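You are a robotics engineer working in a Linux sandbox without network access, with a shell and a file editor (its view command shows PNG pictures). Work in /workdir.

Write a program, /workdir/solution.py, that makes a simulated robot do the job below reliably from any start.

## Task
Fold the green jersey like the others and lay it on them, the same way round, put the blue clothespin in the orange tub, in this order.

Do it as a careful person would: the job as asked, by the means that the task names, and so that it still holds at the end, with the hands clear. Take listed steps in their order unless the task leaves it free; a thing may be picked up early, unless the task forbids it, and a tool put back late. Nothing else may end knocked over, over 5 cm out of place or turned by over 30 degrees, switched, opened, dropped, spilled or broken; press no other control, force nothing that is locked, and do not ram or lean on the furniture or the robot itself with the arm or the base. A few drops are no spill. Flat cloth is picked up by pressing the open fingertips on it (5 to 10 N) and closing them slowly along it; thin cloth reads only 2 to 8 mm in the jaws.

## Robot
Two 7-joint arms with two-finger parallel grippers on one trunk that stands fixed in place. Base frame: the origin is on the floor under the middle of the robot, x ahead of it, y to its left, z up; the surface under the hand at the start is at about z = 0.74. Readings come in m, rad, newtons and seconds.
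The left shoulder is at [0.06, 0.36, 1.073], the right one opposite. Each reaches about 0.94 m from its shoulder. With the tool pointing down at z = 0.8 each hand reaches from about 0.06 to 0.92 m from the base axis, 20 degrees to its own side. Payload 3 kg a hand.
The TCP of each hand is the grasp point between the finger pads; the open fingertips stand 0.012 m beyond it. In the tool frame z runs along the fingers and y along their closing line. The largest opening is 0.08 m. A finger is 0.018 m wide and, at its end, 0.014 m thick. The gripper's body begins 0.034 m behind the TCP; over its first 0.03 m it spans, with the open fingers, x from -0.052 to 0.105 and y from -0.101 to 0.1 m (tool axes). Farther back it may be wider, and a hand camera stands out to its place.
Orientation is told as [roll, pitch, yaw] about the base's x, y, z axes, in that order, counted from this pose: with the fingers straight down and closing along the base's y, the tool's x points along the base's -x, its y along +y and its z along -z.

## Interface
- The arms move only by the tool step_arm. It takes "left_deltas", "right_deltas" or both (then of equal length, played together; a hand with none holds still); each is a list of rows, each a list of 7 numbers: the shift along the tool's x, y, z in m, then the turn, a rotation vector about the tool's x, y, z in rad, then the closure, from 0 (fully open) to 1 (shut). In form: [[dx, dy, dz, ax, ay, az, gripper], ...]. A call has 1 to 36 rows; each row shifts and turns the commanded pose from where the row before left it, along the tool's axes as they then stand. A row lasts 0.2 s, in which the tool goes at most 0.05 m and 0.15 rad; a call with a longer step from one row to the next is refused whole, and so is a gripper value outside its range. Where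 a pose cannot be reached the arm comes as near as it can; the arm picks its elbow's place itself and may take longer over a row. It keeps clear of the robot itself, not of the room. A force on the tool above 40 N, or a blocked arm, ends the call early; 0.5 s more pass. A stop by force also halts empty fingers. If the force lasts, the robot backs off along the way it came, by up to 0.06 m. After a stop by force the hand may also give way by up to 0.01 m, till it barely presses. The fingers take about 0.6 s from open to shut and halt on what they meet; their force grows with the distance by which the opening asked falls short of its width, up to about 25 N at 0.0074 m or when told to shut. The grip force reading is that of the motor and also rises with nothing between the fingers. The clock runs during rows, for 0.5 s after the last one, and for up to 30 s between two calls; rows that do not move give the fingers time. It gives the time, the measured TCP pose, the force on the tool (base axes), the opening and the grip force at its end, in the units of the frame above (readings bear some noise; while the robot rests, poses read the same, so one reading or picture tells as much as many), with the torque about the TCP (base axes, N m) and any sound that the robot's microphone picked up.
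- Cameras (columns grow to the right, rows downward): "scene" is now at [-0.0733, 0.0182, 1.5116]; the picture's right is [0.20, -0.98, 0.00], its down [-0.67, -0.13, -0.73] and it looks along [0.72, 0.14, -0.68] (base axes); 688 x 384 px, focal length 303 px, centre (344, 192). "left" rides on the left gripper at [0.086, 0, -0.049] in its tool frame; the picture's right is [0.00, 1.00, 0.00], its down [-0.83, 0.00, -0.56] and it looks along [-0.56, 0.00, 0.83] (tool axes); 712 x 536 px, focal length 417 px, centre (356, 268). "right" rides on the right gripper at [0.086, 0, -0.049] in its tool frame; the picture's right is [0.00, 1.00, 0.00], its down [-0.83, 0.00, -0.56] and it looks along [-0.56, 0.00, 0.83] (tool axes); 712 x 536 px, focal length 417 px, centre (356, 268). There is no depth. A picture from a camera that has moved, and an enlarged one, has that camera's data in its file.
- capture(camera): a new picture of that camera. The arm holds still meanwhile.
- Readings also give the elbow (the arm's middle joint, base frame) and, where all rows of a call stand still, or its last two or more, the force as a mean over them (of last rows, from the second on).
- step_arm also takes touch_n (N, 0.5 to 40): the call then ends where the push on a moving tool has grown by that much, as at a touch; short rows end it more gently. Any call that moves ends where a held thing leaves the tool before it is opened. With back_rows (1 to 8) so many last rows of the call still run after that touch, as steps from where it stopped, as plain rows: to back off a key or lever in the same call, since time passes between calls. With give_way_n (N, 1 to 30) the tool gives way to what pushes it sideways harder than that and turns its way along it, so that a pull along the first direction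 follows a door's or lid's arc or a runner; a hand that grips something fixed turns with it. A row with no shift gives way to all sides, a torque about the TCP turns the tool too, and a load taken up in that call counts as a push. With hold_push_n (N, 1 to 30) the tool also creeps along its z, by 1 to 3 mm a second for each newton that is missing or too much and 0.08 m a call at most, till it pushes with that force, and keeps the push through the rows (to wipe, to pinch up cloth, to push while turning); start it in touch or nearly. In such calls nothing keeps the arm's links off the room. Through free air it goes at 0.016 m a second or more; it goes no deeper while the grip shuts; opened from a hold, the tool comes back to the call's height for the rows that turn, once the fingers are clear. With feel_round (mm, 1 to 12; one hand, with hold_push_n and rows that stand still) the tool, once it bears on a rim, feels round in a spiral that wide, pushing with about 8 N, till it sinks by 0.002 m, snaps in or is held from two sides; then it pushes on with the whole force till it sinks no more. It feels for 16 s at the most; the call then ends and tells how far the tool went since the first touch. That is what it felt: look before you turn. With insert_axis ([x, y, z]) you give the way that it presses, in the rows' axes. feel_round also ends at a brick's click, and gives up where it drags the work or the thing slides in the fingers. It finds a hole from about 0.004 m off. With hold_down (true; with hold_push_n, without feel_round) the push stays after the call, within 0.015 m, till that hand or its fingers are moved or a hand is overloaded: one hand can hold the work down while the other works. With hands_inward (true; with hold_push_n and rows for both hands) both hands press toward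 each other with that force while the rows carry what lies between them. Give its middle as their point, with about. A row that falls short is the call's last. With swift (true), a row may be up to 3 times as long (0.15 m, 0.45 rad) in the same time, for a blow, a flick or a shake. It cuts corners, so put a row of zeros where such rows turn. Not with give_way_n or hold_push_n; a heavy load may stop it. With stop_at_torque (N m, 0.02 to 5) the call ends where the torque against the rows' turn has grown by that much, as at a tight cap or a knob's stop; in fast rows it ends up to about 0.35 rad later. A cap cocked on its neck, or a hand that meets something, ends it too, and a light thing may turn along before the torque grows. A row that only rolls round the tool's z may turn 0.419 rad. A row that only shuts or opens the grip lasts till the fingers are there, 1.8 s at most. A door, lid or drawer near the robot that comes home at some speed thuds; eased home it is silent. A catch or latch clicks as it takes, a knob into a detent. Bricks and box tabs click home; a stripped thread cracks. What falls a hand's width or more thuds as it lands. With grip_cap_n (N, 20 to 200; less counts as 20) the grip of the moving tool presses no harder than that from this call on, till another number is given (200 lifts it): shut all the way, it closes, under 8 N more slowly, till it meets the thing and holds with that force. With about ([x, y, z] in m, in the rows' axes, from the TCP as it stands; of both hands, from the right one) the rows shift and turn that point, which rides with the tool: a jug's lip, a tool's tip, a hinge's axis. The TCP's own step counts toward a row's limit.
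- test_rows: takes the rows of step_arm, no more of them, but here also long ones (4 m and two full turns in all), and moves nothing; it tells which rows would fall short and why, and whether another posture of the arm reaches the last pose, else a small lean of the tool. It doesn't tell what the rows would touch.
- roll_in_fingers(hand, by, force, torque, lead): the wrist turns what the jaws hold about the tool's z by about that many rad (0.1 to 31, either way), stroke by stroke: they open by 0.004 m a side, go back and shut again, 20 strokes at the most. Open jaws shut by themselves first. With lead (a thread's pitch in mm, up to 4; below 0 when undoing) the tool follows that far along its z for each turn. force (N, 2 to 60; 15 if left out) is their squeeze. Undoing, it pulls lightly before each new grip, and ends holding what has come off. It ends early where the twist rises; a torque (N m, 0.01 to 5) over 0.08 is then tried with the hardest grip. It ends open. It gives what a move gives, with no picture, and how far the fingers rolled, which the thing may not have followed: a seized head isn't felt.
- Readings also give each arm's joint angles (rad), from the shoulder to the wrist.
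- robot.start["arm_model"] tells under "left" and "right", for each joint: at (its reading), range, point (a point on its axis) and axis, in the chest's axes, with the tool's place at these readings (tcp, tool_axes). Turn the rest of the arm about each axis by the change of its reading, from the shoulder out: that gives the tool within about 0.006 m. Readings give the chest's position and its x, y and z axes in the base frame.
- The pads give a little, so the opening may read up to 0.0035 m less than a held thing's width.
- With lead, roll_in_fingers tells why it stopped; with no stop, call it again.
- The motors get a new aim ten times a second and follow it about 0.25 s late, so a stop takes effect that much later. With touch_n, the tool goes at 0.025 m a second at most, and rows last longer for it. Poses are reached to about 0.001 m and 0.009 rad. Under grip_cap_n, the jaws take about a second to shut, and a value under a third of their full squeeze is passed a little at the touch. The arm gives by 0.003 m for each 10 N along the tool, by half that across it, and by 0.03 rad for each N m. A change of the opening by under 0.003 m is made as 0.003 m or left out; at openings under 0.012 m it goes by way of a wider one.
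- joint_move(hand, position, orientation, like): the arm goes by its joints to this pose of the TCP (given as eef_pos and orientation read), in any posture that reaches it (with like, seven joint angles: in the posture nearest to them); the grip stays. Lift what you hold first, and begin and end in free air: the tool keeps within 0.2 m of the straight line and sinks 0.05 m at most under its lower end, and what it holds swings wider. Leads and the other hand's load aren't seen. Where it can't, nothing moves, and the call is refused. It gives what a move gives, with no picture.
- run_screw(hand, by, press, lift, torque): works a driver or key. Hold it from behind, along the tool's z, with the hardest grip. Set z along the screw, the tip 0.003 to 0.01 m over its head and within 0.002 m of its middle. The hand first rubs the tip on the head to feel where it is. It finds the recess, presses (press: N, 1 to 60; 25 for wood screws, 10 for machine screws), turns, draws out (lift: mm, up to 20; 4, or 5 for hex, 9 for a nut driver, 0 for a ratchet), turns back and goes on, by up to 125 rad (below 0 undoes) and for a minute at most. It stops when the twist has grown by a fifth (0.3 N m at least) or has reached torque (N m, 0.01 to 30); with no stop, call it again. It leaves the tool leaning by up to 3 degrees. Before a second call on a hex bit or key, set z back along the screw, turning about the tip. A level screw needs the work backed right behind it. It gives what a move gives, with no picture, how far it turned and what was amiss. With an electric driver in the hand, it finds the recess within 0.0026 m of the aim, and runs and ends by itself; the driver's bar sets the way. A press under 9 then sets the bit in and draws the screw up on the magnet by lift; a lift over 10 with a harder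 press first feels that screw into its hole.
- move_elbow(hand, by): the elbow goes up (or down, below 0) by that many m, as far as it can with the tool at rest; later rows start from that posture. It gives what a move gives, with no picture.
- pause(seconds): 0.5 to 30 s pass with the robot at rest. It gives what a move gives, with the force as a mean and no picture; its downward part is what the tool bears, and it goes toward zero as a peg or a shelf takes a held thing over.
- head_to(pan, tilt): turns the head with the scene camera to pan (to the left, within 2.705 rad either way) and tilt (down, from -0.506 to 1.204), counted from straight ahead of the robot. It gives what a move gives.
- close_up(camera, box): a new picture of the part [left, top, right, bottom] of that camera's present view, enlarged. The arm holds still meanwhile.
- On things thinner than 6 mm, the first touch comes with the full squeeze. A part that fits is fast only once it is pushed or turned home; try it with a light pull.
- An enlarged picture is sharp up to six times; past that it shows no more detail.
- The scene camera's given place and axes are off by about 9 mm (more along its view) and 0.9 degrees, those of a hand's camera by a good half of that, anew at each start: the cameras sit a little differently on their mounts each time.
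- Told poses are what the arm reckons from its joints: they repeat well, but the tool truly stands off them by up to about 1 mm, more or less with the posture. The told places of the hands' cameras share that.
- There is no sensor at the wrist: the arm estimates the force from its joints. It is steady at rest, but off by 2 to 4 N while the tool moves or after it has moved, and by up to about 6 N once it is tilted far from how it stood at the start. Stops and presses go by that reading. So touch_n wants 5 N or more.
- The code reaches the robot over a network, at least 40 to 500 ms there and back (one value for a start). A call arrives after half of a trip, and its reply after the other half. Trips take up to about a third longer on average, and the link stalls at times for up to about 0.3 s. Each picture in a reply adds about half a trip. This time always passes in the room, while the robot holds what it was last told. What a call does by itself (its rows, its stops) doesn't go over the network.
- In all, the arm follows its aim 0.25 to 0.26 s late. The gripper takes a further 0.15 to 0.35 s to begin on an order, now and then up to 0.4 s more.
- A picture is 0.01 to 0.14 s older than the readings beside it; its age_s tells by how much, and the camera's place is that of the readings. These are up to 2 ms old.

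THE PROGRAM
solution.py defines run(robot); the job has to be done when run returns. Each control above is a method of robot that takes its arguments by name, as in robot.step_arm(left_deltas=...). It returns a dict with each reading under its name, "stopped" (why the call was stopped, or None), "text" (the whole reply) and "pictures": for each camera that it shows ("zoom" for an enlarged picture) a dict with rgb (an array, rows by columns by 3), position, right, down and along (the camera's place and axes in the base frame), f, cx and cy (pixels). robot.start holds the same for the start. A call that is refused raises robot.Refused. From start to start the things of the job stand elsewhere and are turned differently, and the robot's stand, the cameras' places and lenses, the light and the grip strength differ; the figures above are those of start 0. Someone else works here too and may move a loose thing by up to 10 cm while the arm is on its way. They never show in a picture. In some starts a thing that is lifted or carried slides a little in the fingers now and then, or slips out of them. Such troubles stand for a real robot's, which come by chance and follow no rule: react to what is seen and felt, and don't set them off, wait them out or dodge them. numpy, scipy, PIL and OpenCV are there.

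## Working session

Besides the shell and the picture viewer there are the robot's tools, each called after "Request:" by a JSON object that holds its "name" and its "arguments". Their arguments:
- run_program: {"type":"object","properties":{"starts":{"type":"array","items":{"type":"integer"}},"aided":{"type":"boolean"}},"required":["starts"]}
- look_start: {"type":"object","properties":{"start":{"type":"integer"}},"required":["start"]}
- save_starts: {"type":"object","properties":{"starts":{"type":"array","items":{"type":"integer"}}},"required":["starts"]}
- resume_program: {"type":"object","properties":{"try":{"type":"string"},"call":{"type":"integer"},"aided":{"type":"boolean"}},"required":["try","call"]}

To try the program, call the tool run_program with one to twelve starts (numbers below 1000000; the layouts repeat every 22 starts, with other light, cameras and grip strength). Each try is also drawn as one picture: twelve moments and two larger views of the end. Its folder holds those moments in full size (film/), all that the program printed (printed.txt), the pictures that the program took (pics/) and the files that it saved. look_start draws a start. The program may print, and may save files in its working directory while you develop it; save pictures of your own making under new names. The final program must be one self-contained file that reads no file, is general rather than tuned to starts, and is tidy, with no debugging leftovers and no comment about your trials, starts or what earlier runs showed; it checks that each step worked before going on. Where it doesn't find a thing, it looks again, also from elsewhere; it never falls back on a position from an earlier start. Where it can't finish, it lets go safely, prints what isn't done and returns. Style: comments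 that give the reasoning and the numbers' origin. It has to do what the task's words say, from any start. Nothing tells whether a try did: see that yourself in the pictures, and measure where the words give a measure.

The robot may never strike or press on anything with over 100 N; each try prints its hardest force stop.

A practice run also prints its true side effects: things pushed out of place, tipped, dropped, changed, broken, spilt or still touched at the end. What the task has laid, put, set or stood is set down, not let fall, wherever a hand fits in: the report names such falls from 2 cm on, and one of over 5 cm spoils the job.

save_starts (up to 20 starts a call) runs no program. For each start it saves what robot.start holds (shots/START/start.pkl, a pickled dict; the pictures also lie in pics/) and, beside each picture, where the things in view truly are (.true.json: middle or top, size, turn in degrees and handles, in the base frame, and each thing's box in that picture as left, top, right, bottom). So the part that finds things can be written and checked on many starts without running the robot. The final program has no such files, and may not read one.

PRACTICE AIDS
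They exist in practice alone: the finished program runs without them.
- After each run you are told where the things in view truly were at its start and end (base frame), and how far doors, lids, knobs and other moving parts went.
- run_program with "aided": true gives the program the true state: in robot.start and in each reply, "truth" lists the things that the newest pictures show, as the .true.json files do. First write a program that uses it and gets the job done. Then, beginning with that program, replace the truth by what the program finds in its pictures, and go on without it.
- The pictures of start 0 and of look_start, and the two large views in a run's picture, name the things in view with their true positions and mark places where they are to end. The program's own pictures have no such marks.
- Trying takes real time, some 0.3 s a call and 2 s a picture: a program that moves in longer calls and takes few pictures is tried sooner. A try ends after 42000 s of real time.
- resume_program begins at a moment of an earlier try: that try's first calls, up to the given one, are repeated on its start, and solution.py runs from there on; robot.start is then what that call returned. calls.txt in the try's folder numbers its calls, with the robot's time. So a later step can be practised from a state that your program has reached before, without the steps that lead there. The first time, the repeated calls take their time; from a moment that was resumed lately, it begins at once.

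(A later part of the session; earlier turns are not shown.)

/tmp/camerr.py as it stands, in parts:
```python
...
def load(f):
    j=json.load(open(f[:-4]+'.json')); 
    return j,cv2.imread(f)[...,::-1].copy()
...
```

```bash
cd /workdir; cat tools/fake.py | head -120; python3 - <<'E'
import pickle,glob
s=pickle.load(open(sorted(glob.glob('shots/*/start.pkl'))[0],'rb'))
for j in s['arm_model']['right']['joints'] if 'joints' in s['arm_model']['right'] else [s['arm_model']['right']]: print(j)
E
```

```text
"""Stand-in robot: perfect kinematics, flat pictures; the jersey's shape is set per stage. usage: fake.py layout..."""
import sys,glob,json,pickle,os,traceback; sys.path.insert(0,'/workdir')
import lib, numpy as np, cv2
from scipy.spatial.transform import Rotation as Rot
src=open('/workdir/src/a_base.py').read()+open('/workdir/src/b_job.py').read()+''.join(open('/workdir/src/'+f).read() for f in os.environ.get('X','').split())
A=np.array
def layout(n,G):
    T={}
    for f in glob.glob(f'/workdir/shots/{n}/pics/*.true.json')+glob.glob(f'/workdir/shots/{n}/*.true.json'):
        t=json.load(open(f)); t=t if isinstance(t,list) else t.get('things',t)
        for x in t: T[x['name']]=x
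    st=pickle.load(open(f'/workdir/shots/{n}/start.pkl','rb'))
    known={3:(.754,-.469,16),8:(.75,-.65,19),10:(.785,-.642,28),11:(.84,-.36,-16),12:(.80,-.632,-2),13:(.843,-.747,-30),14:(.788,-.604,-8),20:(.793,-.696,-14)}
    P=[v for k,v in T.items() if 'folded red' in k]
    if P: pile=(*P[0]['centre'][:2],P[0]['yaw']+90)
    elif n in known: pile=known[n]
    else:
        p=G['find_pile'](st['pictures']['scene']); 
        if p is None:
            o=G['outlines'](G['footprint'](st['pictures']['scene'],'red',0.775))[0]; r=G['rectangle'](o); pile=(*r.origin,G['wrap'](r.yaw,0,90))
        else: pile=(*p.origin,p.yaw)
    return st,T,pile
class Fake:
    class Refused(Exception): pass
    def __init__(s,n,G):
        s.G=G; st,T,pile=layout(n,G); F=G['Frame']; s.start=st
        s.J=A(T['green soccer jersey']['centre'][:2]); s.front=s.J[0]-0.227
        s.pile=F(pile[:2],pile[2],A([.205,.23])); s.tub=F(T['orange tub']['centre'][:2],T['orange tub']['yaw'],A([.1,.125])); s.pin=F(T['blue clothespin']['centre'][:2],T['blue clothespin']['yaw'],A([.018,.076]))
        s.p={h:A(st[h+'_eef_pos']) for h in('left','right')}; s.R={h:lib.rmat(st[h+'_orientation']) for h in s.p}; s.g={h:0.08 for h in s.p}
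        s.kin={h:lib.Kin(st['arm_model'][h]) for h in s.p}; s.q={h:A(st[h+'_joint angles']) for h in s.p}
        s.pan,s.tilt=st['head pan, tilt']; s.held={}; s.t=0; s.hang=False; s.hangs=0; s.notes=[]; s.green=[s.J+[[-.05,.137],[-.12,0],[-.1,-.11],[.1,-.1],[.11,.04]]]; s.gz=0.75; s.white=[]
    def read(s,**k):
        r={'stopped':None,'text':'','t':s.t}
        for h in s.p:
            r[h+'_eef_pos']=s.p[h].tolist(); r[h+'_orientation']=Rot.from_matrix(s.R[h]@lib.R0).as_euler('xyz').tolist(); r[h+'_finger_gap']=s.g[h]; r[h+'_force']=[0,0,0]; r[h+'_joint angles']=s.q[h].tolist()
        r.update(k); return r
    def who(s): return '/'.join([f.name for f in traceback.extract_stack() if f.filename=='<string>' and f.name not in('move','run','<lambda>')][-2:])
    def step_arm(s,**k):
        n=0; bad={}
        drag=s.who().endswith('drag_pile') and s.p['right'][2]<0.83 and len(k.get('right_deltas',[]))>3 and abs((s.R['right']@A(k['right_deltas'][0][:3]))[2])<1e-4
        if drag: s.held['right']=s.pile
        hs=[h for h in s.p if h+'_deltas' in k]; assert len({len(k[h+'_deltas']) for h in hs})==1
        n=len(k[hs[0]+'_deltas']); assert 1<=n<=36
        for i in range(n):
            for h in hs:
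                r=A(k[h+'_deltas'][i]); assert np.isfinite(r).all() and np.linalg.norm(r[:3])<=0.05 and np.linalg.norm(r[3:6])<=0.15 and 0<=r[6]<=1,r
                d=s.R[h]@r[:3]; s.p[h]=s.p[h]+d; turn=s.R[h]@lib.rv2m(r[3:6])@s.R[h].T; s.R[h]=Rot.from_matrix(turn@s.R[h]).as_matrix()
                if h in s.held:
                    o=s.held[h]; new=s.p[h][:2]+(turn@np.r_[o.origin+d[:2]-s.p[h][:2],0])[:2]; o.__init__(new,o.yaw+np.degrees(lib.m2rv(turn)[2]),o.size)
                g=0.08*(1-r[6])
                if g<0.001:
                    if s.g[h]>0.02:
                        for o in(s.pin,s.tub):
                            if o.clearance(s.p[h][:2])<0.004 and s.p[h][2]<0.8: s.held[h]=o; break
                    g=0.015 if s.held.get(h) is s.pin else 0.006
                elif not drag: s.held.pop(h,None)
                s.g[h]=g
                if not os.environ.get('NOIK'):
                    s.q[h],e,er,_=s.kin[h].ik(s.p[h],s.R[h],s.q[h],14)
                    if e>0.008 or er>0.05: s.q[h],e,er,_=s.kin[h].ik(s.p[h],s.R[h],s.q[h],40)
                    if (e>0.008 or er>0.05) and e+er/5>bad.get(h,(0,))[0]: bad[h]=(float(round(e+er/5,3)),float(round(e,3)),float(round(er,2)),s.p[h].round(3).tolist(),s.q[h].round(1).tolist(),np.flatnonzero(np.minimum(s.q[h]-s.kin[h].rng[:,0],s.kin[h].rng[:,1]-s.q[h])<0.01).tolist())
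            dd=np.linalg.norm(s.p['left']-s.p['right'])
            if dd<0.16: bad['near']=round(min(dd,bad.get('near',1)),3)
        if os.environ.get("Q"): s.notes.append(s.who()+str({h:(s.p[h].round(2).tolist(),np.degrees(Rot.from_matrix(s.R[h]@lib.R0).as_euler("xyz")).round().tolist(),s.q[h].round(1).tolist()) for h in hs}))
        if bad: s.notes.append(f'{s.who()} {bad}')
        s.t+=0.2*n+0.9; s.by[s.stage]=s.by.get(s.stage,0)+0.2*n+0.9
        if drag: s.held.pop('right')
        if s.who().endswith('press'): return s.read(right_force=[0,0,max(0,(0.793-s.p['right'][2])*2300)])
        return s.read()
    def joint_move(s,hand,position,orientation,like):
        s.q[hand]=s.kin[hand].ik(s.p[hand],s.R[hand],like,60)[0]; return s.read()
    def head_to(s,pan,tilt): s.pan,s.tilt=pan,tilt; s.t+=1; return s.read()
    def cam(s,c):
        if c=='scene':
            R=Rot.from_euler('ZY',[s.pan,s.tilt]).as_matrix(); return dict(position=A([-0.0733,0.0182,1.5116]),right=-R[:,1],down=-R[:,2],along=R[:,0],f=303.,cx=344.,cy=192.),(384,688)
        R=s.R[c]; return dict(position=s.p[c]+R@[0.086,0,-0.049],right=R@[0,1,0],down=R@[-0.826,0,-0.5636],along=R@[-0.5636,0,0.826],f=417.,cx=356.,cy=268.),(536,712)
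    def draw(s,pic,shape):
        im=np.full((*shape,3),(150,150,160),np.uint8)
        def poly(P,z,col):
            P=A(P); P=np.c_[P,np.full(len(P),z)] if P.shape[1]==2 else P
            P=s.G['polyline']([*P,P[0]],0.02); P=P[(P-pic['position'])@pic['along']>0.02]
            if len(P)>2: cv2.fillPoly(im,[np.int32(np.clip(lib.project(pic,P),-5000,5000)*16)],col,shift=4)
        y=s.J[1]; poly([[s.front,y-.64],[s.front+.74,y-.64],[s.front+.74,y+.62],[s.front,y+.62]],0.74,(205,190,160))
        for z in(.745,.755,.765,.776): poly(s.pile.corners(),z,(190,60,60))
        poly(s.pile.world([[-.012,-.115],[.012,-.115],[.02,-.02],[-.02,-.02]]),.776,(240,240,240))
        for z in(.745,.76,.78): poly(s.tub.corners(),z,(220,110,30))
        poly(s.tub.world([[.015,-.038],[.031,-.038],[.031,.038],[.015,.038]]),.756,(220,190,30))
        for z in(.745,.756): poly(s.pin.corners(),z,(30,80,180))
        if s.hang:
            p=max(s.p.values(),key=lambda p:p[2]); L=float(os.environ.get('LEN',.55)) if s.hangs<3 else .55
            for d in([.04,0,0],[0,.04,0]): poly([p,p+d-A([0,0,L/2]),p-[0,0,L],p-d-A([0,0,L/2])],0,(40,140,90))
        else:
            for g in s.green: poly(g,s.gz,(40,140,90))
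            for g in s.white: poly(g,s.gz,(240,240,240))
        pic['rgb']=np.uint8(np.clip(im+np.random.default_rng(0).normal(0,2,im.shape),0,255)); s.t+=0.5; return pic
    def capture(s,camera):
        pic,shape=s.cam(camera)
        if camera!='scene' and os.environ.get('ERR'):
            e=np.random.default_rng(s.G['START']*2+(camera=='left')).normal(size=6)*[.003,.003,.004,.005,.005,.005]
            pic['rgb']=s.draw(s.G['corrected'](pic,e),shape)['rgb']; s.__dict__.setdefault('err',{})[camera]=e
            return {'pictures':{camera:pic}}
        return {'pictures':{camera:s.draw(pic,shape)}}
    def close_up(s,camera,box):
        pic,shape=s.cam(camera); k=shape[1]/(box[2]-box[0]); pic['f']*=k; pic['cx']=(pic['cx']-box[0])*k; pic['cy']=(pic['cy']-box[1])*k
        assert box[0]>=0 and box[1]>=0 and box[2]<=shape[1] and box[3]<=shape[0],box
        return {'pictures':{'zoom':s.draw(pic,(int((box[3]-box[1])*k),shape[1]))}}
def go(n):
    G={'START':n}; exec(src,G); f=Fake(n,G); f.by={}; f.stage=''; F=G['Frame']; Job=G['Job']; m=G['mirrored']; jobs=[]
    half=[G[k] for k in('HEM_CORNER','ARMPIT','CUFF_LOW','CUFF_TOP','SEAM','COLLAR')]; full=A(half+[G['NECK']]+[m(p) for p in half[::-1]])
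    def hook(name,before=None,after=None):
        if not hasattr(Job,name): return
        g=getattr(Job,name)
        def w(j,*a,**k):
            if not jobs: jobs.append(j)
            old=f.stage; f.stage=name
            if before: before(j)
            r=g(j,*a,**k)
            if after: after(j)
            f.stage=old; return r
        setattr(Job,name,w)
{'at': [0.35849, 0.23876, 0.07034, 1.88129, -0.01955, 1.02206, 0.43703], 'range': [[-2.86234, 2.86234], [-1.72788, 1.72788], [-2.86234, 2.86234], [0.10472, 3.03687], [-2.86234, 2.86234], [-0.57596, 3.12414], [-3.64774, 2.07694]], 'point': [[0.06, -0.36, 0.0], [0.06, -0.36, 0.0], [0.13, -0.3338, 0.307], [0.2028, -0.3003, 0.2876], [0.5394, -0.1449, 0.1577], [0.5394, -0.1449, 0.1577], [0.6191, -0.1077, 0.0507]], 'axis': [[0.0, 0.0, 1.0], [-0.3508, 0.9365, 0.0], [0.2215, 0.083, 0.9716], [-0.4138, 0.9102, 0.0166], [0.7731, 0.361, -0.5215], [-0.4232, 0.9061, -0.0001], [0.0001, 0.0, -1.0]], 'slides': [False, False, False, False, False, False, False], 'tcp': [0.6191, -0.1077, -0.0493], 'tool_axes': [[-1.0, 0.0001, -0.0001], [0.0001, 1.0, 0.0], [0.0001, 0.0, -1.0]]}
```

```bash
cd /workdir; python3 - <<'E'
import glob,json,numpy as np,re
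for d in sorted(glob.glob('runs/032_start*')+glob.glob('runs/026_start*')):
    out=[]
    for f in sorted(glob.glob(d+'/pics/*_right.json')):
        p=json.load(open(f))
        r,dn,al=(np.array(p[k]) for k in('right','down','along'))
        x=-0.826*dn-0.5636*al; z=-0.5636*dn+0.826*al
        tcp=np.array(p['position'])-0.086*x+0.049*z
        if 0.895<tcp[2]<0.915 and z[0]>0.5: out.append((f.split('/')[-1][:3],tcp.round(3).tolist()))
    print(d[5:],out)
E
sed -n 1,400p runs/032_start432/calls.txt | awk '{printf "%s:%s%s ",$1,$2,substr($4,1,1)}' | cut -c1-2600; echo; ls runs/032_start432/film runs/032_start438/film runs/032_start434/pics | tr '\n' ' '
```

```text
026_start374 [('122', [0.544, 0.099, 0.905])]
026_start376 [('125', [0.557, 0.057, 0.906])]
026_start378 [('128', [0.551, 0.052, 0.906])]
026_start380 [('129', [0.559, 0.054, 0.905])]
026_start381 [('142', [0.551, 0.055, 0.904])]
026_start383 [('121', [0.551, 0.054, 0.904])]
026_start385 [('120', [0.578, 0.065, 0.905])]
026_start387 [('172', [0.541, 0.046, 0.905])]
026_start388 [('230', [0.604, 0.104, 0.906])]
026_start389 [('128', [0.554, 0.055, 0.906])]
026_start394 [('130', [0.595, 0.095, 0.904])]
026_start395 []
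032_start418 [('124', [0.557, 0.1, 0.905])]
032_start420 [('124', [0.544, 0.05, 0.905])]
032_start422 [('132', [0.548, 0.053, 0.905])]
032_start424 [('121', [0.544, 0.047, 0.905])]
032_start425 [('122', [0.543, 0.052, 0.905])]
032_start427 [('126', [0.553, 0.057, 0.901])]
032_start429 [('133', [0.54, 0.048, 0.906])]
032_start431 [('136', [0.547, 0.053, 0.906])]
032_start432 [('133', [0.597, 0.1, 0.905]), ('328', [0.597, 0.106, 0.905]), ('533', [0.596, 0.105, 0.906])]
032_start434 []
032_start436 [('139', [0.543, 0.052, 0.905])]
032_start438 [('209', [0.607, 0.107, 0.905])]
1:2.7s 2:3.9h 3:4.0c 4:5.2h 5:5.3c 6:7.1s 7:7.2c 8:10.4s 9:10.5c 10:13.7s 11:16.2s 12:16.3c 13:17.9s 14:18.0c 15:19.3s 16:21.4s 17:24.8s 18:28.2s 19:29.5s 20:31.1s 21:32.4s 22:32.5c 23:34.3s 24:34.4c 25:35.2s 26:35.3c 27:37.1s 28:39.2s 29:41.8s 30:44.6s 31:46.0s 32:47.6s 33:48.9s 34:49.0c 35:51.4s 36:52.2s 37:53.0s 38:55.4s 39:55.4c 40:58.1s 41:60.6s 42:60.7c 43:63.0s 44:70.0s 45:71.2h 46:75.8s 47:75.9c 48:76.1c 49:76.2c 50:77.6s 51:77.7c 52:77.8c 53:78.0c 54:80.4s 55:82.4s 56:85.4s 57:85.5c 58:85.7c 59:85.8c 60:87.0s 61:87.1c 62:87.2c 63:87.4c 64:90.9s 65:93.6s 66:97.8s 67:101.2s 68:101.2c 69:105.6s 70:112.9s 71:117.5s 72:122.0s 73:123.7s 74:126.5s 75:126.5c 76:126.7c 77:128.3s 78:128.4c 79:128.5c 80:131.3s 81:131.4c 82:131.5c 83:134.6s 84:134.7c 85:134.8c 86:137.5s 87:144.8s 88:148.0s 89:152.4s 90:154.2s 91:157.0s 92:157.1c 93:157.2c 94:160.1s 95:171.6s 96:176.6s 97:179.3s 98:183.4s 99:186.0s 100:186.0c 101:186.2c 102:189.2s 103:191.7s 104:194.1s 105:201.3s 106:202.7s 107:207.6s 108:207.7c 109:211.1s 110:213.1s 111:214.6s 112:216.6s 113:218.2s 114:223.4s 115:225.0j 116:229.4s 117:229.5c 118:233.7s 119:233.8c 120:238.3s 121:239.2s 122:240.2s 123:241.2s 124:242.2s 125:243.2s 126:244.1s 127:245.6s 128:246.8s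 129:249.8s 130:251.6j 131:254.3s 132:254.3c 133:258.4s 134:258.5c 135:260.9s 136:267.7s 137:275.4s 138:277.7s 139:279.3s 140:280.9s 141:286.1s 142:287.1s 143:288.3s 144:289.3s 145:290.3s 146:291.3s 147:292.2s 148:293.4s 149:294.8s 150:298.2s 151:298.3c 152:301.3s 153:302.9s 154:304.2h 155:304.2c 156:306.8s 157:306.9c 158:310.2s 159:317.4s 160:318.6h 161:323.0s 162:323.1c 163:323.2c 164:323.4c 165:325.0s 166:325.1c 167:325.2c 168:325.3c 169:327.8s 170:329.6s 171:332.6s 172:332.6c 173:332.8c 174:332.9c 175:334.1s 176:334.2c 177:334.4c 178:334.5c 179:337.3s 180:340.0s 181:343.0s 182:343.1c 183:343.2c 184:343.4c 185:345.5s 186:345.5c 187:345.7c 188:345.9c 189:350.0s 190:352.6s 191:354.4s 192:357.5s 193:362.0s 194:362.1c 195:362.2c 196:362.4c 197:365.4s 198:365.5c 199:365.6c 200:365.8c 201:367.4s 202:367.5c 203:367.6c 204:367.8c 205:371.6s 206:374.3s 207:375.9s 208:378.9s 209:382.8s 210:382.9c 211:383.0c 212:383.1c 213:384.6s 214:384.6c 215:384.8c 216:384.9c 217:387.9s 218:390.7s 219:394.9s 220:398.4s 221:398.5c 222:399.8h 223:404.1s 224:404.2c 225:404.3c 226:404.4c 227:407.5s 228:407.6c 229:407.7c 230:407.8c 231:409.3s 232:409.4c 233:409.5c 234:409.6c 235:414.3s 236:416.9s 237:418.5s 238:421.5s 239:422.9j 240:426.7s 241:426.8c 242:426.9c 243:427.0c 244:428.5s 245:428.6c 246:428.7c 247:428.8c 248:431.7s 249:434.4s 250:438.6s 251:442.9s 252:443.0c 253:446.5

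runs/032_start432/film: 00_0s.png 01_76s.png 02_145s.png 03_334s.png 04_409s.png 05_533s.png 06_709s.png 07_743s.png 08_825s.png 09_862s.png 10_1013s.png 11_1142s.png  runs/032_start434/pics: 000_left.json 000_left.png 000_right.json 000_right.png 000_scene.json 000_scene.png 003_zoom.json 003_zoom.png 006_zoom.json 006_zoom.png 008_right.json 008_right.png 011_right.json 011_right.png 015_left.json 015_left.png 017_left.json 017_left.png 028_left.json 028_left.png 031_left.json 031_left.png 033_left.json 033_left.png 035_left.json 035_left.png 047_left.json 047_left.png 050_left.json 050_left.png 053_left.json 053_left.png 056_left.json 056_left.png 064_zoom.json 064_zoom.png 066_left.json 066_left.png 077_left.json 077_left.png  runs/032_start438/film: 00_0s.png 01_37s.png 02_61s.png 03_96s.png 04_118s.png 05_141s.png 06_189s.png 07_208s.png 08_279s.png 09_397s.png 10_442s.png 11_506s.png 
```

```bash
cd /workdir; wc -l src/*.py; md5sum solution.py; cat src/a_base.py
```

```text
   642 src/a_base.py
   973 src/b_job.py
    65 src/c_dev.py
    11 src/d_air.py
   117 src/e_var.py
    73 src/f_two.py
    29 src/g_dev.py
    15 src/h_probe.py
    28 src/i_force.py
     1 src/k_three.py
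    42 src/p_arms.py
    29 src/p_dry.py
    20 src/r_retry.py
    16 src/r_wipe.py
     8 src/s_var.py
     7 src/x.py
  2076 total
f7bd49ed7ee1a1d67fb3f61a2ffef3ce  solution.py
"""Fold the green jersey, lay it on the pile, then put the blue clothespin in the orange tub.

The jersey is hung up by a tip, spread by two corners and laid flat across the table, collar to
the left. Both sides are folded onto its back and the collar is folded down to the hem. A bundle
that hangs from one hand falls into pleats, and only the right hand reaches the pile; so the pile
is slid to where both hands can lay the bundle on it, and then slid back. Tub and clothespin are
set aside while they are in the way. Every step is planned from a new picture and checked by the
next one; a fold that is not neat is opened and done again.

Lengths are in m and angles in degrees, in the base frame.
"""
from collections import namedtuple
from contextlib import suppress
from itertools import permutations, zip_longest

import cv2
import numpy as np
from scipy.optimize import least_squares
from scipy.spatial import cKDTree
from scipy.spatial.transform import Rotation

HANDS = ('left', 'right')
SIDE = {'left': 1, 'right': -1}

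# From the robot's description.
TABLE = 0.74
SHOULDER = {hand: np.array([0.06, 0.36 * SIDE[hand], 1.073]) for hand in HANDS}
DOWN = np.diag([-1.0, 1.0, -1.0])       # the tool's axes at orientation zero
OPEN = 0.08
ROW_SHIFT, ROW_TURN, MOST_ROWS = 0.048, 0.145, 36
ELBOW_UP = [0, -0.2, 0, 2.0, 0, 1.3, 0]  # joint angles of either arm, reaching straight ahead

# Measured on the things themselves.
PILE_TOP = TABLE + 0.041
HEAP_TOP = TABLE + 0.08
THICKEST = 0.013                        # jaws that are wider apart have not shut on cloth
TUB_SIZE, TUB_TOP, TUB_WALL = (0.125, 0.100), TABLE + 0.04, 0.007
PIN_SIZE, PIN_TOP = (0.076, 0.018), TABLE + 0.016
# One half of the flat jersey's outline, as (across, from the hem up).
HEM_CORNER, ARMPIT = (0.172, 0.0), (0.178, 0.27)
CUFF_LOW, CUFF_TOP = (0.222, 0.262), (0.277, 0.343)
SEAM, COLLAR, NECK = (0.16, 0.433), (0.06, 0.478), (0.0, 0.46)
SHOULDER_HOLD = (0.172, 0.424)          # where the line of the side seam meets the shoulder


class Setback(Exception):
    """A step did not give what it should."""


def require(condition, complaint):
    if not condition:
        raise Setback(complaint)


# ---------------------------------------------------------------------------- plane geometry

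def heading(degrees):
    return np.array([np.cos(np.radians(degrees)), np.sin(np.radians(degrees))])


def angle(vector):
    return np.degrees(np.arctan2(vector[1], vector[0]))


def wrap(degrees, middle=0.0, period=360.0):
    return (degrees - middle + period / 2) % period - period / 2 + middle


def distance(a, b):
    return np.linalg.norm(np.subtract(a, b), axis=-1)


def polyline(corners, spacing=0.004):
    corners = np.asarray(corners, float)
    return np.concatenate([np.linspace(a, b, int(distance(a, b) / spacing) + 2)
                           for a, b in zip(corners, corners[1:])])


def mirrored(point):
    return -point[0], point[1]


class Frame:
    """Axes on the table: v runs along the heading yaw, u to the right of it."""

    def __init__(self, origin, yaw, size=None):
        self.origin, self.yaw, self.size = np.array(origin, float), float(yaw), size
        self.axes = np.array([heading(yaw - 90), heading(yaw)])

    def world(self, uv):
        return self.origin + np.asarray(uv, float) @ self.axes

    def local(self, xy):
        return (np.asarray(xy, float) - self.origin) @ self.axes.T

    def corners(self):
        return self.world(np.array([[-1, -1], [1, -1], [1, 1], [-1, 1]]) * self.size / 2)

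    def is_near(self, other, shift, turn):
        return (distance(self.origin, other.origin) < shift
                and abs(wrap(self.yaw - other.yaw)) < turn)

    def clearance(self, xy):
        """How far points lie outside the rectangle of this size about the origin."""
        return np.linalg.norm(np.maximum(abs(self.local(xy)) - self.size / 2, 0), axis=-1)


def rectangle(points):
    """The smallest rectangle round the points, with v along its longer sides."""
    middle, (a, b), yaw = cv2.minAreaRect(np.float32(points) * 1000)
    return Frame(np.array(middle) / 1000, yaw if a > b else yaw + 90, np.sort([a, b]) / 1000)


# ---------------------------------------------------------------------------- the arms

def posture(yaw, tilt=0.0, toward=None):
    """The tool turned by yaw about the vertical, then leaning by tilt toward a heading.

    The jaws close square to the heading yaw. The camera rides behind the fingers and looks
    forward along that heading.
    """
    return np.r_[yaw, tilt * heading(yaw if toward is None else toward)]


def lean(pose):
    return Rotation.from_rotvec(np.radians([pose[2], -pose[1], 0.0]))


def tool_axes(pose):
    return (lean(pose) * Rotation.from_euler('z', pose[0], degrees=True)).as_matrix() @ DOWN


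def bearing(hand, at):
    return angle(np.subtract(at[:2], SHOULDER[hand][:2]))


def middle_yaw(hand, at):
    """By the arm model the last joint turns the hand 164 degrees either way from this yaw."""
    return bearing(hand, at) - 45 * SIDE[hand]


def within_turn(hand, at, yaw):
    """The nearest yaw that keeps a little clear of the ends of the last joint."""
    return np.clip(yaw, middle_yaw(hand, at) - 159, middle_yaw(hand, at) + 159)


def in_reach(hand, at, pose):
    """By the arm model the wrist sits 0.207 m up the tool and 0.088 m off its axis, and the
    elbow is nearly straight when the wrist is 0.70 m from the shoulder."""
    z = tool_axes(pose)[:, 2]
    back = SHOULDER[hand] - (np.asarray(at) - 0.207 * z)
    return np.hypot(back @ z, np.linalg.norm(back - (back @ z) * z) - 0.088) < 0.70


def reaching(hand, at, yaw, tilt=0.0):
    """The posture with the least lean away from the shoulder that reaches this point."""
    poses = [posture(yaw, t, bearing(hand, at)) for t in np.arange(tilt, 70, 2.0)]
    return next((pose for pose in poses if in_reach(hand, at, pose)), poses[-1])


def gripping(hand, at, yaw, slack=0.0, upright=15):
    """A posture to grip at this point with the jaws level and closing square to yaw, give or
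    take slack; None where the arm is too short.

    Level jaws may lean only along their heading. Past upright degrees the camera would come down
    on the work, so the hand is then turned round.
    """
    outward = bearing(hand, at)
    yaw = wrap(yaw, outward, 180)
    for give in np.linspace(0, slack, 4):
        toward = yaw + np.clip(outward - yaw, -give, give)
        for tilt in range(0, 37 if give == slack else upright + 1, 3):
            pose = posture(toward, tilt)
            if all(in_reach(hand, np.add(at, [0, 0, up]), pose) for up in (0, 0.05)):
                if tilt <= upright:
                    return pose
                round_about = toward - 180 * SIDE[hand]
                if within_turn(hand, at, round_about) == round_about:
                    return posture(round_about, tilt, toward)
    return None


def tip_depth(pose):
    """How far the lowest edge of the fingertips (0.018 m wide) lies under the TCP."""
    tilt = np.radians(np.hypot(*pose[1:]))
    return 0.012 * np.cos(tilt) + 0.009 * np.sin(tilt)


def body_depth(pose):
    """How far the lowest corner of the gripper's body lies under the TCP."""
    corners = np.array([[-0.052, -0.1, -0.034], [-0.052, 0.1, -0.034], [0.03, -0.1, -0.034],
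                        [0.03, 0.1, -0.034], [0.105, -0.03, -0.034], [0.105, 0.03, -0.034]])
    return -(corners @ tool_axes(pose)[2]).min()


# A waypoint: place, posture, opening (None keeps each as it is) and the least number of rows.
To = namedtuple('To', 'at pose gap rows', defaults=(None, None, None, 1))


class Arms:
    def __init__(self, robot):
        self.robot = robot
        self.readings = robot.start
        self.asked = {hand: self.gap(hand) for hand in HANDS}
        self.aim = {}       # rows count from the commanded place, which a pressing hand is not at
        self.camera_errors = {}

    def at(self, hand):
        return np.array(self.readings[hand + '_eef_pos'])

    def gap(self, hand):
        return self.readings[hand + '_finger_gap']

    def holds(self, hand):
        """Empty jaws shut to zero; a single layer of cloth keeps them 0.0015 m apart."""
        return self.asked[hand] == 0 and self.gap(hand) > 0.0008

    def pose(self, hand):
        """The present posture, with yaw counted within the range of the last joint."""
        turn = Rotation.from_euler('xyz', self.readings[hand + '_orientation'])
        z = turn.apply([0, 0, -1])
        pose = posture(0, np.degrees(np.arccos(np.clip(-z[2], -1, 1))), angle(z))
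        yaw = angle((lean(pose).inv() * turn).apply([1, 0, 0]))
        pose[0] = wrap(yaw, middle_yaw(hand, self.at(hand)))
        return pose

    def rows(self, ways):
        """Rows that lead the hands, in step, through their waypoints."""
        now = {hand: np.r_[self.aim.get(hand, self.at(hand)), self.pose(hand), self.asked[hand]]
               for hand in ways}
        rows = {hand: [] for hand in ways}
        for legs in zip_longest(*ways.values(), fillvalue=To()):
            goals, count = {}, max(leg.rows for leg in legs)
            for hand, leg in zip(ways, legs):
                goal = goals[hand] = now[hand].copy()
                for part, value in ((slice(0, 3), leg.at), (slice(3, 6), leg.pose), (6, leg.gap)):
                    if value is not None:
                        goal[part] = value
                way = Rotation.from_matrix([tool_axes(p) for p in
                                            np.linspace(now[hand][3:6], goal[3:6], 9)])
                turn = 8 * (way[:-1].inv() * way[1:]).magnitude().max()
                shift = distance(goal[:3], now[hand][:3])
                count = max(count, int(np.ceil(max(shift / ROW_SHIFT, turn / ROW_TURN))))
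            for hand in ways:
                steps = np.linspace(now[hand], goals[hand], count + 1)
                for a, b in zip(steps, steps[1:]):
                    axes = tool_axes(a[3:6])
                    turn = Rotation.from_matrix(axes.T @ tool_axes(b[3:6])).as_rotvec()
                    closure = np.clip(1 - b[6] / OPEN, 0, 1)
                    rows[hand].append(np.r_[axes.T @ (b[:3] - a[:3]), turn, closure].tolist())
            now = goals
        return rows, now

    def move(self, ways, **options):
        """Moves the hands, and checks that they arrived and still hold what they held."""
        rows, goals = self.rows(ways)
        carrying = [hand for hand in ways if self.holds(hand)
                    and all(row[6] == 1 for row in rows[hand])]
        for first in range(0, len(next(iter(rows.values()))), MOST_ROWS):
            part = {hand + '_deltas': rows[hand][first:first + MOST_ROWS] for hand in ways}
            self.readings = self.robot.step_arm(**part, **options)
            stopped, short = self.readings['stopped'], 'out of reach' in self.readings['text']
            if stopped or short:
                break
        if stopped and not carrying and 'left the tool' in stopped:
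            stopped, short = None, True     # cloth sprang out of the closing jaws
        for hand, goal in goals.items():
            self.aim.pop(hand, None)
            if not (stopped or short):
                self.asked[hand] = goal[6]
                if 0.002 < self.at(hand)[2] - goal[2] and distance(self.at(hand), goal[:3]) < 0.01:
                    self.aim[hand] = goal[:3]
            elif hand not in carrying:
                self.asked[hand] = self.gap(hand) if self.gap(hand) > THICKEST else goal[6]
        require(not stopped or 'touch_n' in options, f'a move was stopped: {stopped}')
        for hand, goal in goals.items():
            require(hand not in carrying or self.holds(hand), f'the {hand} hand lost what it held')
            require(stopped or distance(self.at(hand), goal[:3]) < 0.03,
                    f'the {hand} hand fell short of its aim')
        return stopped

    def pinch(self, spots, middle=None, opening=0.04, least=0.0026, thick=0.0, above=0.06):
        """Pinches up cloth at spots {hand: (xy, posture)}; gives the places of the holds.

        Fingertips aimed 0.0015 m into the table press with 8 to 10 N through the arm's give.
        Front and back of the jersey together read 0.003 m or more; a hand that reads less has
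        only the upper layer and tries again: harder and, if the cloth's middle is given, wider
        and nearer to it.
        """
        holds = {}
        for again in range(4):
            ways = {}
            for hand, (xy, pose) in spots.items():
                wider = 0.0
                if middle is not None:
                    xy, wider = xy + 0.005 * again * heading(angle(middle - xy)), 0.008 * again
                holds[hand] = xy
                z = TABLE + thick - 0.0015 - 0.0008 * again + tip_depth(pose)
                ways[hand] = [To([*xy, z + above], pose, opening + wider),
                              To([*xy, z + 0.012], rows=2), To([*xy, z], rows=2)]
            self.move(ways)
            for rows in (3, 1, 1):      # a fold that springs out of the jaws halts the closing
                wide = [hand for hand in spots if self.gap(hand) > THICKEST]
                if wide:
                    self.move({hand: [To(gap=0, rows=rows)] for hand in wide})
            spots = {hand: spot for hand, spot in spots.items()
                     if not (self.holds(hand) and least <= self.gap(hand) < THICKEST)}
            if not spots:
                return holds
            self.release(spots, max(0.03, opening - 0.015), above=above)
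        raise Setback('the cloth could not be pinched up')

    def release(self, hands, opening=0.03, onward=(0, 0), above=0.06, pose=None):
        """Opens and lifts the hands. Going onward first, the rear finger wipes flat the tab of
        cloth that stood between the jaws."""
        self.move({hand: [To(gap=opening)]
                   + [To(self.at(hand) + [*onward, 0.002], pose, rows=2)] * any(onward)
                   + [To(self.at(hand) + [*onward, above], rows=2)] for hand in hands})

    def part(self):
        """Hands that are close together cannot rise side by side. The left arm lies over the
        right one, so it leaves first."""
        left = self.at('left')
        if distance(left, self.at('right')) < 0.28:
            self.move({'left': [To(left + [0, 0, 0.08]), To(left + [-0.03, 0.18, 0.16])]})

    def press(self, hand, force):
        """Lowers the hand in steps till it bears on something with this force; gives the height
        at which it is then aimed. Arm and fingertips give 0.001 m for about 2.3 N."""
< truncated lines 349-351 >
...ngs[hand + '_force'][2] - free)
            if missing < 2:
                return aim[2]
            self.aim[hand], aim = aim, aim - [0, 0, min(0.004, missing / 2300)]
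            self.move({hand: [To(aim, rows=2)]})
            self.aim[hand] = aim
        raise Setback('there is nothing under the hand')

    def wipe(self, strokes, gap, pose=None):
        """Draws the fingertips just over the cloth, which flips a folded-back end out; strokes
        are {hand: (start, end, z)}. Jaws that are nearly shut would catch the cloth's edge, so
        they have to be quite shut or wide open."""
        self.move({hand: [To(gap=gap), To([*start, z + 0.05], pose), To([*start, z], rows=2),
                          To([*end, z], rows=5), To([*end, z + 0.05], rows=2)]
                   for hand, (start, end, z) in strokes.items()})

    def picture(self, camera, box=None):
        if box is None:
            picture = self.robot.capture(camera=camera)['pictures'][camera]
        else:
            picture = self.robot.close_up(camera=camera, box=box)['pictures']['zoom']
        return corrected(picture, self.camera_errors.get(camera, np.zeros(6)))

    def look(self, hand, xy, yaw, height=0.31):
        """A picture of a place on the table. The camera sees from straight under itself forward,
        so the hand stops a little short of the place; it faces one that it cannot get over."""
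        yaw = within_turn(hand, xy, yaw)
        at = np.r_[xy - 0.3 * height * heading(yaw), TABLE + height]
        if not in_reach(hand, at, posture(yaw, 8, bearing(hand, at))):
            yaw = bearing(hand, xy)
            at[:2] = xy - 0.3 * height * heading(yaw)
            while not in_reach(hand, at, posture(yaw)):
                at[:2] -= 0.01 * heading(yaw)
        self.move({hand: [To(at, reaching(hand, at, yaw), OPEN)]})
        return self.picture(hand)

    def rest(self, hands=HANDS):
        """High and to the side, where the scene camera sees the table under the hands. An elbow
        that has drifted aside is put back, before it brings the first joint to its end."""
        places = {hand: [0.55, 0.40 * SIDE[hand], 1.17] for hand in hands}
        self.move({hand: [To([*self.at(hand)[:2], max(self.at(hand)[2], 0.92)]),
                          To(places[hand], posture(0), OPEN)] for hand in hands})
        for hand in hands:
            if abs(self.readings[hand + '_joint angles'][2]) > 0.3:
                with suppress(self.robot.Refused):
                    self.readings = self.robot.joint_move(
                        hand=hand, position=places[hand], orientation=[0, 0, 0], like=ELBOW_UP)


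# ---------------------------------------------------------------------------- seeing

# Hue from, hue to, and least saturation (of 255). The bare table stays under 65.
COLOURS = {'green': (115, 180, 75), 'red': (335, 370, 80), 'orange': (8, 30, 125),
           'yellow': (32, 62, 125), 'blue': (200, 240, 95)}
# Pictures are redrawn as maps of the table: rows run toward the robot, columns to its right.
CELL, MAP_CORNER, MAP_SHAPE = 0.002, np.array([1.10, 0.80]), (370, 1000)


def coloured(picture, colour):
    low, high, saturation = COLOURS[colour]
    hsv = cv2.cvtColor(cv2.GaussianBlur(np.ascontiguousarray(picture['rgb']), (3, 3), 0),
                       cv2.COLOR_RGB2HSV_FULL)
    return (((hsv[..., 0] * (360 / 256) - low) % 360 < high - low)
            & (hsv[..., 1] > saturation) & (hsv[..., 2] > 20))


def intrinsics(picture):
    """The matrix from directions in the base frame to homogeneous pixels."""
    f = picture['f']
    return (np.array([[f, 0, picture['cx']], [0, f, picture['cy']], [0, 0, 1]])
            @ np.array([picture['right'], picture['down'], picture['along']]))


def pixel(picture, point):
    u, v, w = intrinsics(picture) @ (np.asarray(point) - picture['position'])
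    return np.array([u / w, v / w])


def sight(picture, pixels, axis, level):
    """Where the pixels' lines of sight meet the plane on which one coordinate has this level."""
    rays = np.c_[pixels, np.ones(len(pixels))] @ np.linalg.inv(intrinsics(picture)).T
    eye = np.asarray(picture['position'])
    return eye + rays * (level - eye[axis]) / rays[:, axis:axis + 1]


def corrected(picture, error):
    """The picture with its camera shifted (m) and turned (rad) in its own axes."""
    axes = np.array([picture['right'], picture['down'], picture['along']])
    right, down, along = Rotation.from_rotvec(error[3:]).as_matrix().T @ axes
    return dict(picture, position=picture['position'] + error[:3] @ axes,
                right=right, down=down, along=along)


def camera_errors(views, front):
    """The hand cameras' errors with which all views (hand, picture) of the flat jersey agree on
    its outline. They are counted in their usual sizes, from the robot's description."""
    usual = np.array([0.003, 0.003, 0.004, 0.005, 0.005, 0.005])
    edges = [max(cv2.findContours(np.uint8(coloured(picture, 'green')), cv2.RETR_EXTERNAL,
                                  cv2.CHAIN_APPROX_NONE)[0], key=len)[::4, 0]
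             for _, picture in views]

    def errors(x):
        return dict(zip(HANDS, x.reshape(2, 6) * usual))

    def drawn(x):
        return [sight(corrected(picture, errors(x)[hand]), edge, 2, TABLE + 0.004)[:, :2]
                for (hand, picture), edge in zip(views, edges)]

    def misses(x, pairs):
        # Neighbouring points err alike, so 0.002 m on the outline is weighed as if it were 0.01 m.
        lines = drawn(x)
        apart = [np.sum((lines[i][own] - lines[j][other]) * normals, axis=1)
                 for i, own, j, other, normals in pairs]
        return np.r_[x, np.concatenate(apart) / 0.01]

    x = np.zeros(12)
    for within in (0.025, 0.015, 0.008, 0.005):
        lines, pairs = drawn(x), []
        for i, j in permutations(range(len(views)), 2):
            apart, nearest = cKDTree(lines[j]).query(lines[i])
            own = (apart < within) & (lines[i][:, 0] > front + 0.02)
            along = np.roll(lines[j], 3, axis=0) - np.roll(lines[j], -3, axis=0)
            normals = heading(angle(along[nearest[own]].T) + 90).T
            pairs.append((i, own, j, nearest[own], normals))
        x = least_squares(misses, x, args=(pairs,), max_nfev=4).x
    return errors(x)


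def redraw(picture, image, z):
    """An image from this camera as a map of the level plane at height z."""
    corner = np.r_[MAP_CORNER, z] - picture['position']
    matrix = intrinsics(picture) @ np.c_[[0, -CELL, 0], [-CELL, 0, 0], corner]
    drawn = cv2.warpPerspective(image, matrix, MAP_SHAPE[::-1],
                                flags=cv2.INTER_LINEAR | cv2.WARP_INVERSE_MAP)
    rows, columns = np.ogrid[:MAP_SHAPE[0], :MAP_SHAPE[1]]
    drawn[matrix[2, 0] * columns + matrix[2, 1] * rows + matrix[2, 2] < 0.01] = 0
    return drawn


def footprint(picture, colour, *heights):
    """A map of where a thing of this colour stands. Seen aslant, a thick thing hides the table
    behind it; what it covers at all of its heights is its true footprint."""
    mask = np.uint8(coloured(picture, colour)) * 255
    return np.all([redraw(picture, mask, z) > 127 for z in heights], axis=0)


def places(mask):
    return MAP_CORNER - CELL * np.argwhere(mask)


def cells(xy):
    return np.clip(np.int32(np.round((MAP_CORNER - xy) / CELL)), 0, np.subtract(MAP_SHAPE, 1))


def outlines(mask):
    """The outer outlines of a map's patches, the largest first."""
    mask = cv2.morphologyEx(np.uint8(mask), cv2.MORPH_CLOSE, np.ones((3, 3)))
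    mask = cv2.morphologyEx(mask, cv2.MORPH_OPEN, np.ones((3, 3)))
    found = cv2.findContours(mask, cv2.RETR_EXTERNAL, cv2.CHAIN_APPROX_NONE)[0]
    return [MAP_CORNER - CELL * contour[:, 0, ::-1]
            for contour in sorted(found, key=cv2.contourArea, reverse=True)]


def area(outline):
    return cv2.contourArea(np.float32(outline))


def enclosed(outline):
    """The map of all that lies within an outline."""
    corners = np.ascontiguousarray(cells(outline)[:, ::-1], np.int32)
    return cv2.fillPoly(np.zeros(MAP_SHAPE, np.uint8), [corners], 1) > 0


def lettering(mask, outline):
    """The places of the white print: the holes in a jersey's patch of colour."""
    holes = np.uint8(enclosed(outline) & ~mask)
    return places(cv2.morphologyEx(holes, cv2.MORPH_OPEN, np.ones((3, 3))))


def collar_way(mask, folded):
    """Of a folded jersey's four headings, the one toward its collar: the white number lies in
    the middle of the opposite half. None where no number shows."""
    patch = np.mgrid[-0.03:0.03:0.003, -0.095:-0.03:0.003].reshape(2, -1).T
    white = {}
    for yaw in folded.yaw + np.arange(0, 360, 90):
        rows, columns = cells(Frame(folded.origin, yaw).world(patch)).T
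        white[wrap(yaw)] = 1 - mask[rows, columns].mean()
    second, most = sorted(white, key=white.get)[-2:]
    return most if white[most] > 0.1 and white[most] > 1.5 * white[second] else None


def hull(outline):
    corners = cv2.convexHull(np.float32(outline))[:, 0]
    return polyline([*corners, corners[0]], CELL)


def find_pile(picture):
    """The top jersey of the pile, with v toward its collar."""
    mask = footprint(picture, 'red', PILE_TOP - 0.005, PILE_TOP - 0.012)
    for outline in map(hull, outlines(mask)[:1]):
        pile = rectangle(outline)
        if (pile.size[0] > 0.18 and 0.21 < pile.size[1] < 0.29
                and area(outline) > 0.8 * pile.size.prod()):
            yaw = collar_way(mask, pile)
            if yaw is not None:
                return squared(outline, yaw)
    return None


def find_thing(picture, colour, size, top, near, within, avoid=None):
    """The patch of this colour and about this size (length, width) that is nearest to a place.
    Gaps as wide as that between a pin's two thin legs are filled."""
    disc = cv2.getStructuringElement(cv2.MORPH_ELLIPSE, (11, 11))
    upper, lower = (cv2.morphologyEx(np.uint8(footprint(picture, colour, z)), cv2.MORPH_CLOSE, disc)
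                    for z in (top, (TABLE + top) / 2))
    found = [thing for thing in map(rectangle, outlines(upper & lower)[:12])
             if abs(thing.size[1] - size[0]) < 0.028 and abs(thing.size[0] - size[1]) < 0.022
             and distance(thing.origin, near) < within
             and (avoid is None or avoid.clearance(thing.origin) > 0.05)]
    return min(found, key=lambda thing: distance(thing.origin, near), default=None)


def table_edge(picture, start, axis, way):
    """The first sharp change of colour on the way from start along x or y, as the median over a
    band 0.5 m broad. The coloured things on the table and their shadows do not count."""
    rgb = np.ascontiguousarray(picture['rgb'])
    things = np.any([footprint(picture, colour, TABLE) for colour in ('green', 'red')], axis=0)
    bare = cv2.dilate(np.uint8(things), np.ones((17, 17))) == 0
    seen = redraw(picture, np.full_like(rgb[..., 0], 255), TABLE) == 255
    cell, half = cells(start), int(0.25 / CELL)
    band = np.s_[cell[axis]::-way, max(cell[1 - axis] - half, 0):cell[1 - axis] + half]
    image, bare, seen = (np.moveaxis(layer, axis, 0)[band] for layer in
                         (np.log(redraw(picture, rgb, TABLE) + 10.0), bare, seen))
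    change = np.ma.array(np.linalg.norm(image[6:] - image[:-6], axis=2) * bare[3:-3],
                         mask=~(seen[6:] & seen[:-6]))
    steps = np.ma.median(change, axis=1).filled(0) * (change.count(axis=1) > half)
    sharp = np.flatnonzero(steps > max(0.12, 3 * np.median(steps)))
    if not len(sharp):
        return None
    peak = steps[sharp[0]:sharp[0] + 8] ** 2
    return start[axis] + way * CELL * (3 + sharp[0] + peak @ np.arange(len(peak)) / peak.sum())


def match(shape, outline, guesses, front):
    """Lays a shape on an outline. Gives its frame and the share of it that lies within 0.01 m of
    the outline; what would hang over the table's front edge does not count."""
    tree = cKDTree(outline)

    def misses(x):
        points = Frame(x[:2], x[2] * 300).world(shape)      # a degree is worth 0.003 m
        return np.where(points[:, 0] > front + 0.008, tree.query(points)[0], 0.006)

    fits = []
    for guess in guesses:
        x = np.r_[guess.origin, guess.yaw / 300]
        for scale in (0.02, 0.005):
            x = least_squares(misses, x, loss='cauchy', f_scale=scale, diff_step=1e-3,
                              max_nfev=25).x
        frame = Frame(x[:2], x[2] * 300)
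        seen = frame.world(shape)[:, 0] > front + 0.008
        fits.append((frame, np.sum(misses(x)[seen] < 0.01) / max(seen.sum(), 0.6 * len(shape))))
    return max(fits, key=lambda fit: fit[1])


def by_sleeve(outline, front):
    """The frame of a jersey that lies aslant, from its collar and its right sleeve; else None."""
    guesses = []
    for yaw in (20, 45, 70):
        turn = Frame((0, 0), yaw)
        cuff = outline[np.argmax(outline @ turn.world((0.9, 0.44)))]
        guesses.append(Frame(cuff - turn.world(CUFF_TOP), yaw))
    shape = polyline([CUFF_LOW, CUFF_TOP, SEAM, COLLAR, NECK, mirrored(COLLAR)])
    jersey, share = match(shape, outline, guesses, front)
    return jersey if share > 0.75 and 25 < jersey.yaw < 65 else None


def crossings(uv, axis, level):
    """The least and greatest other coordinate where an outline crosses a line."""
    off = abs(uv[:, axis] - level)
    along = uv[off < off.min() + 0.003, 1 - axis]
    return along.min(), along.max()


def edge_line(uv, side, low, high):
    """Slope and offset of u over v along one long side of an outline."""
    v = np.linspace(low, high, 25)
    u = np.array([crossings(uv, 1, level)[side > 0] for level in v])
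    slope = np.median((u[12:] - u[:13]) / (v[12:] - v[:13]))
    return slope, np.median(u - slope * v)


def collar_offset(uv, u):
    """How far the neckline, a dip between two points, lies beside u; v runs up the jersey."""
    offsets = np.arange(-0.046, 0.047, 0.002)
    left, middle, right = (np.array([crossings(uv, 0, u + point + offset)[1] for offset in offsets])
                           for point in (-COLLAR[0], 0, COLLAR[0]))
    return offsets[np.argmax(np.convolve(left + right - 2 * middle, np.ones(3), 'same'))]


def squared(outline, yaw):
    """The rectangle that an outline's four sides keep to, with v near this heading."""
    rough = rectangle(outline)
    frame = Frame(rough.origin, wrap(rough.yaw, yaw, 90))
    slopes = [edge_line(frame.local(outline), side, -0.09, 0.08)[0] for side in (-1, 1)]
    frame = Frame(rough.origin, frame.yaw - np.degrees(np.mean(slopes)))
    uv = frame.local(outline)
    left, right = np.median([crossings(uv, 1, v) for v in np.linspace(-0.09, 0.08, 18)], axis=0)
    ends = np.array([crossings(uv, 0, u) for u in np.linspace(-0.08, 0.08, 17)])
    low, high = np.median(ends[:, 0]), np.percentile(ends[:, 1], 80)
    return Frame(frame.world(((left + right) / 2, (low + high) / 2)), frame.yaw,
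                 np.array([right - left, high - low]))
```

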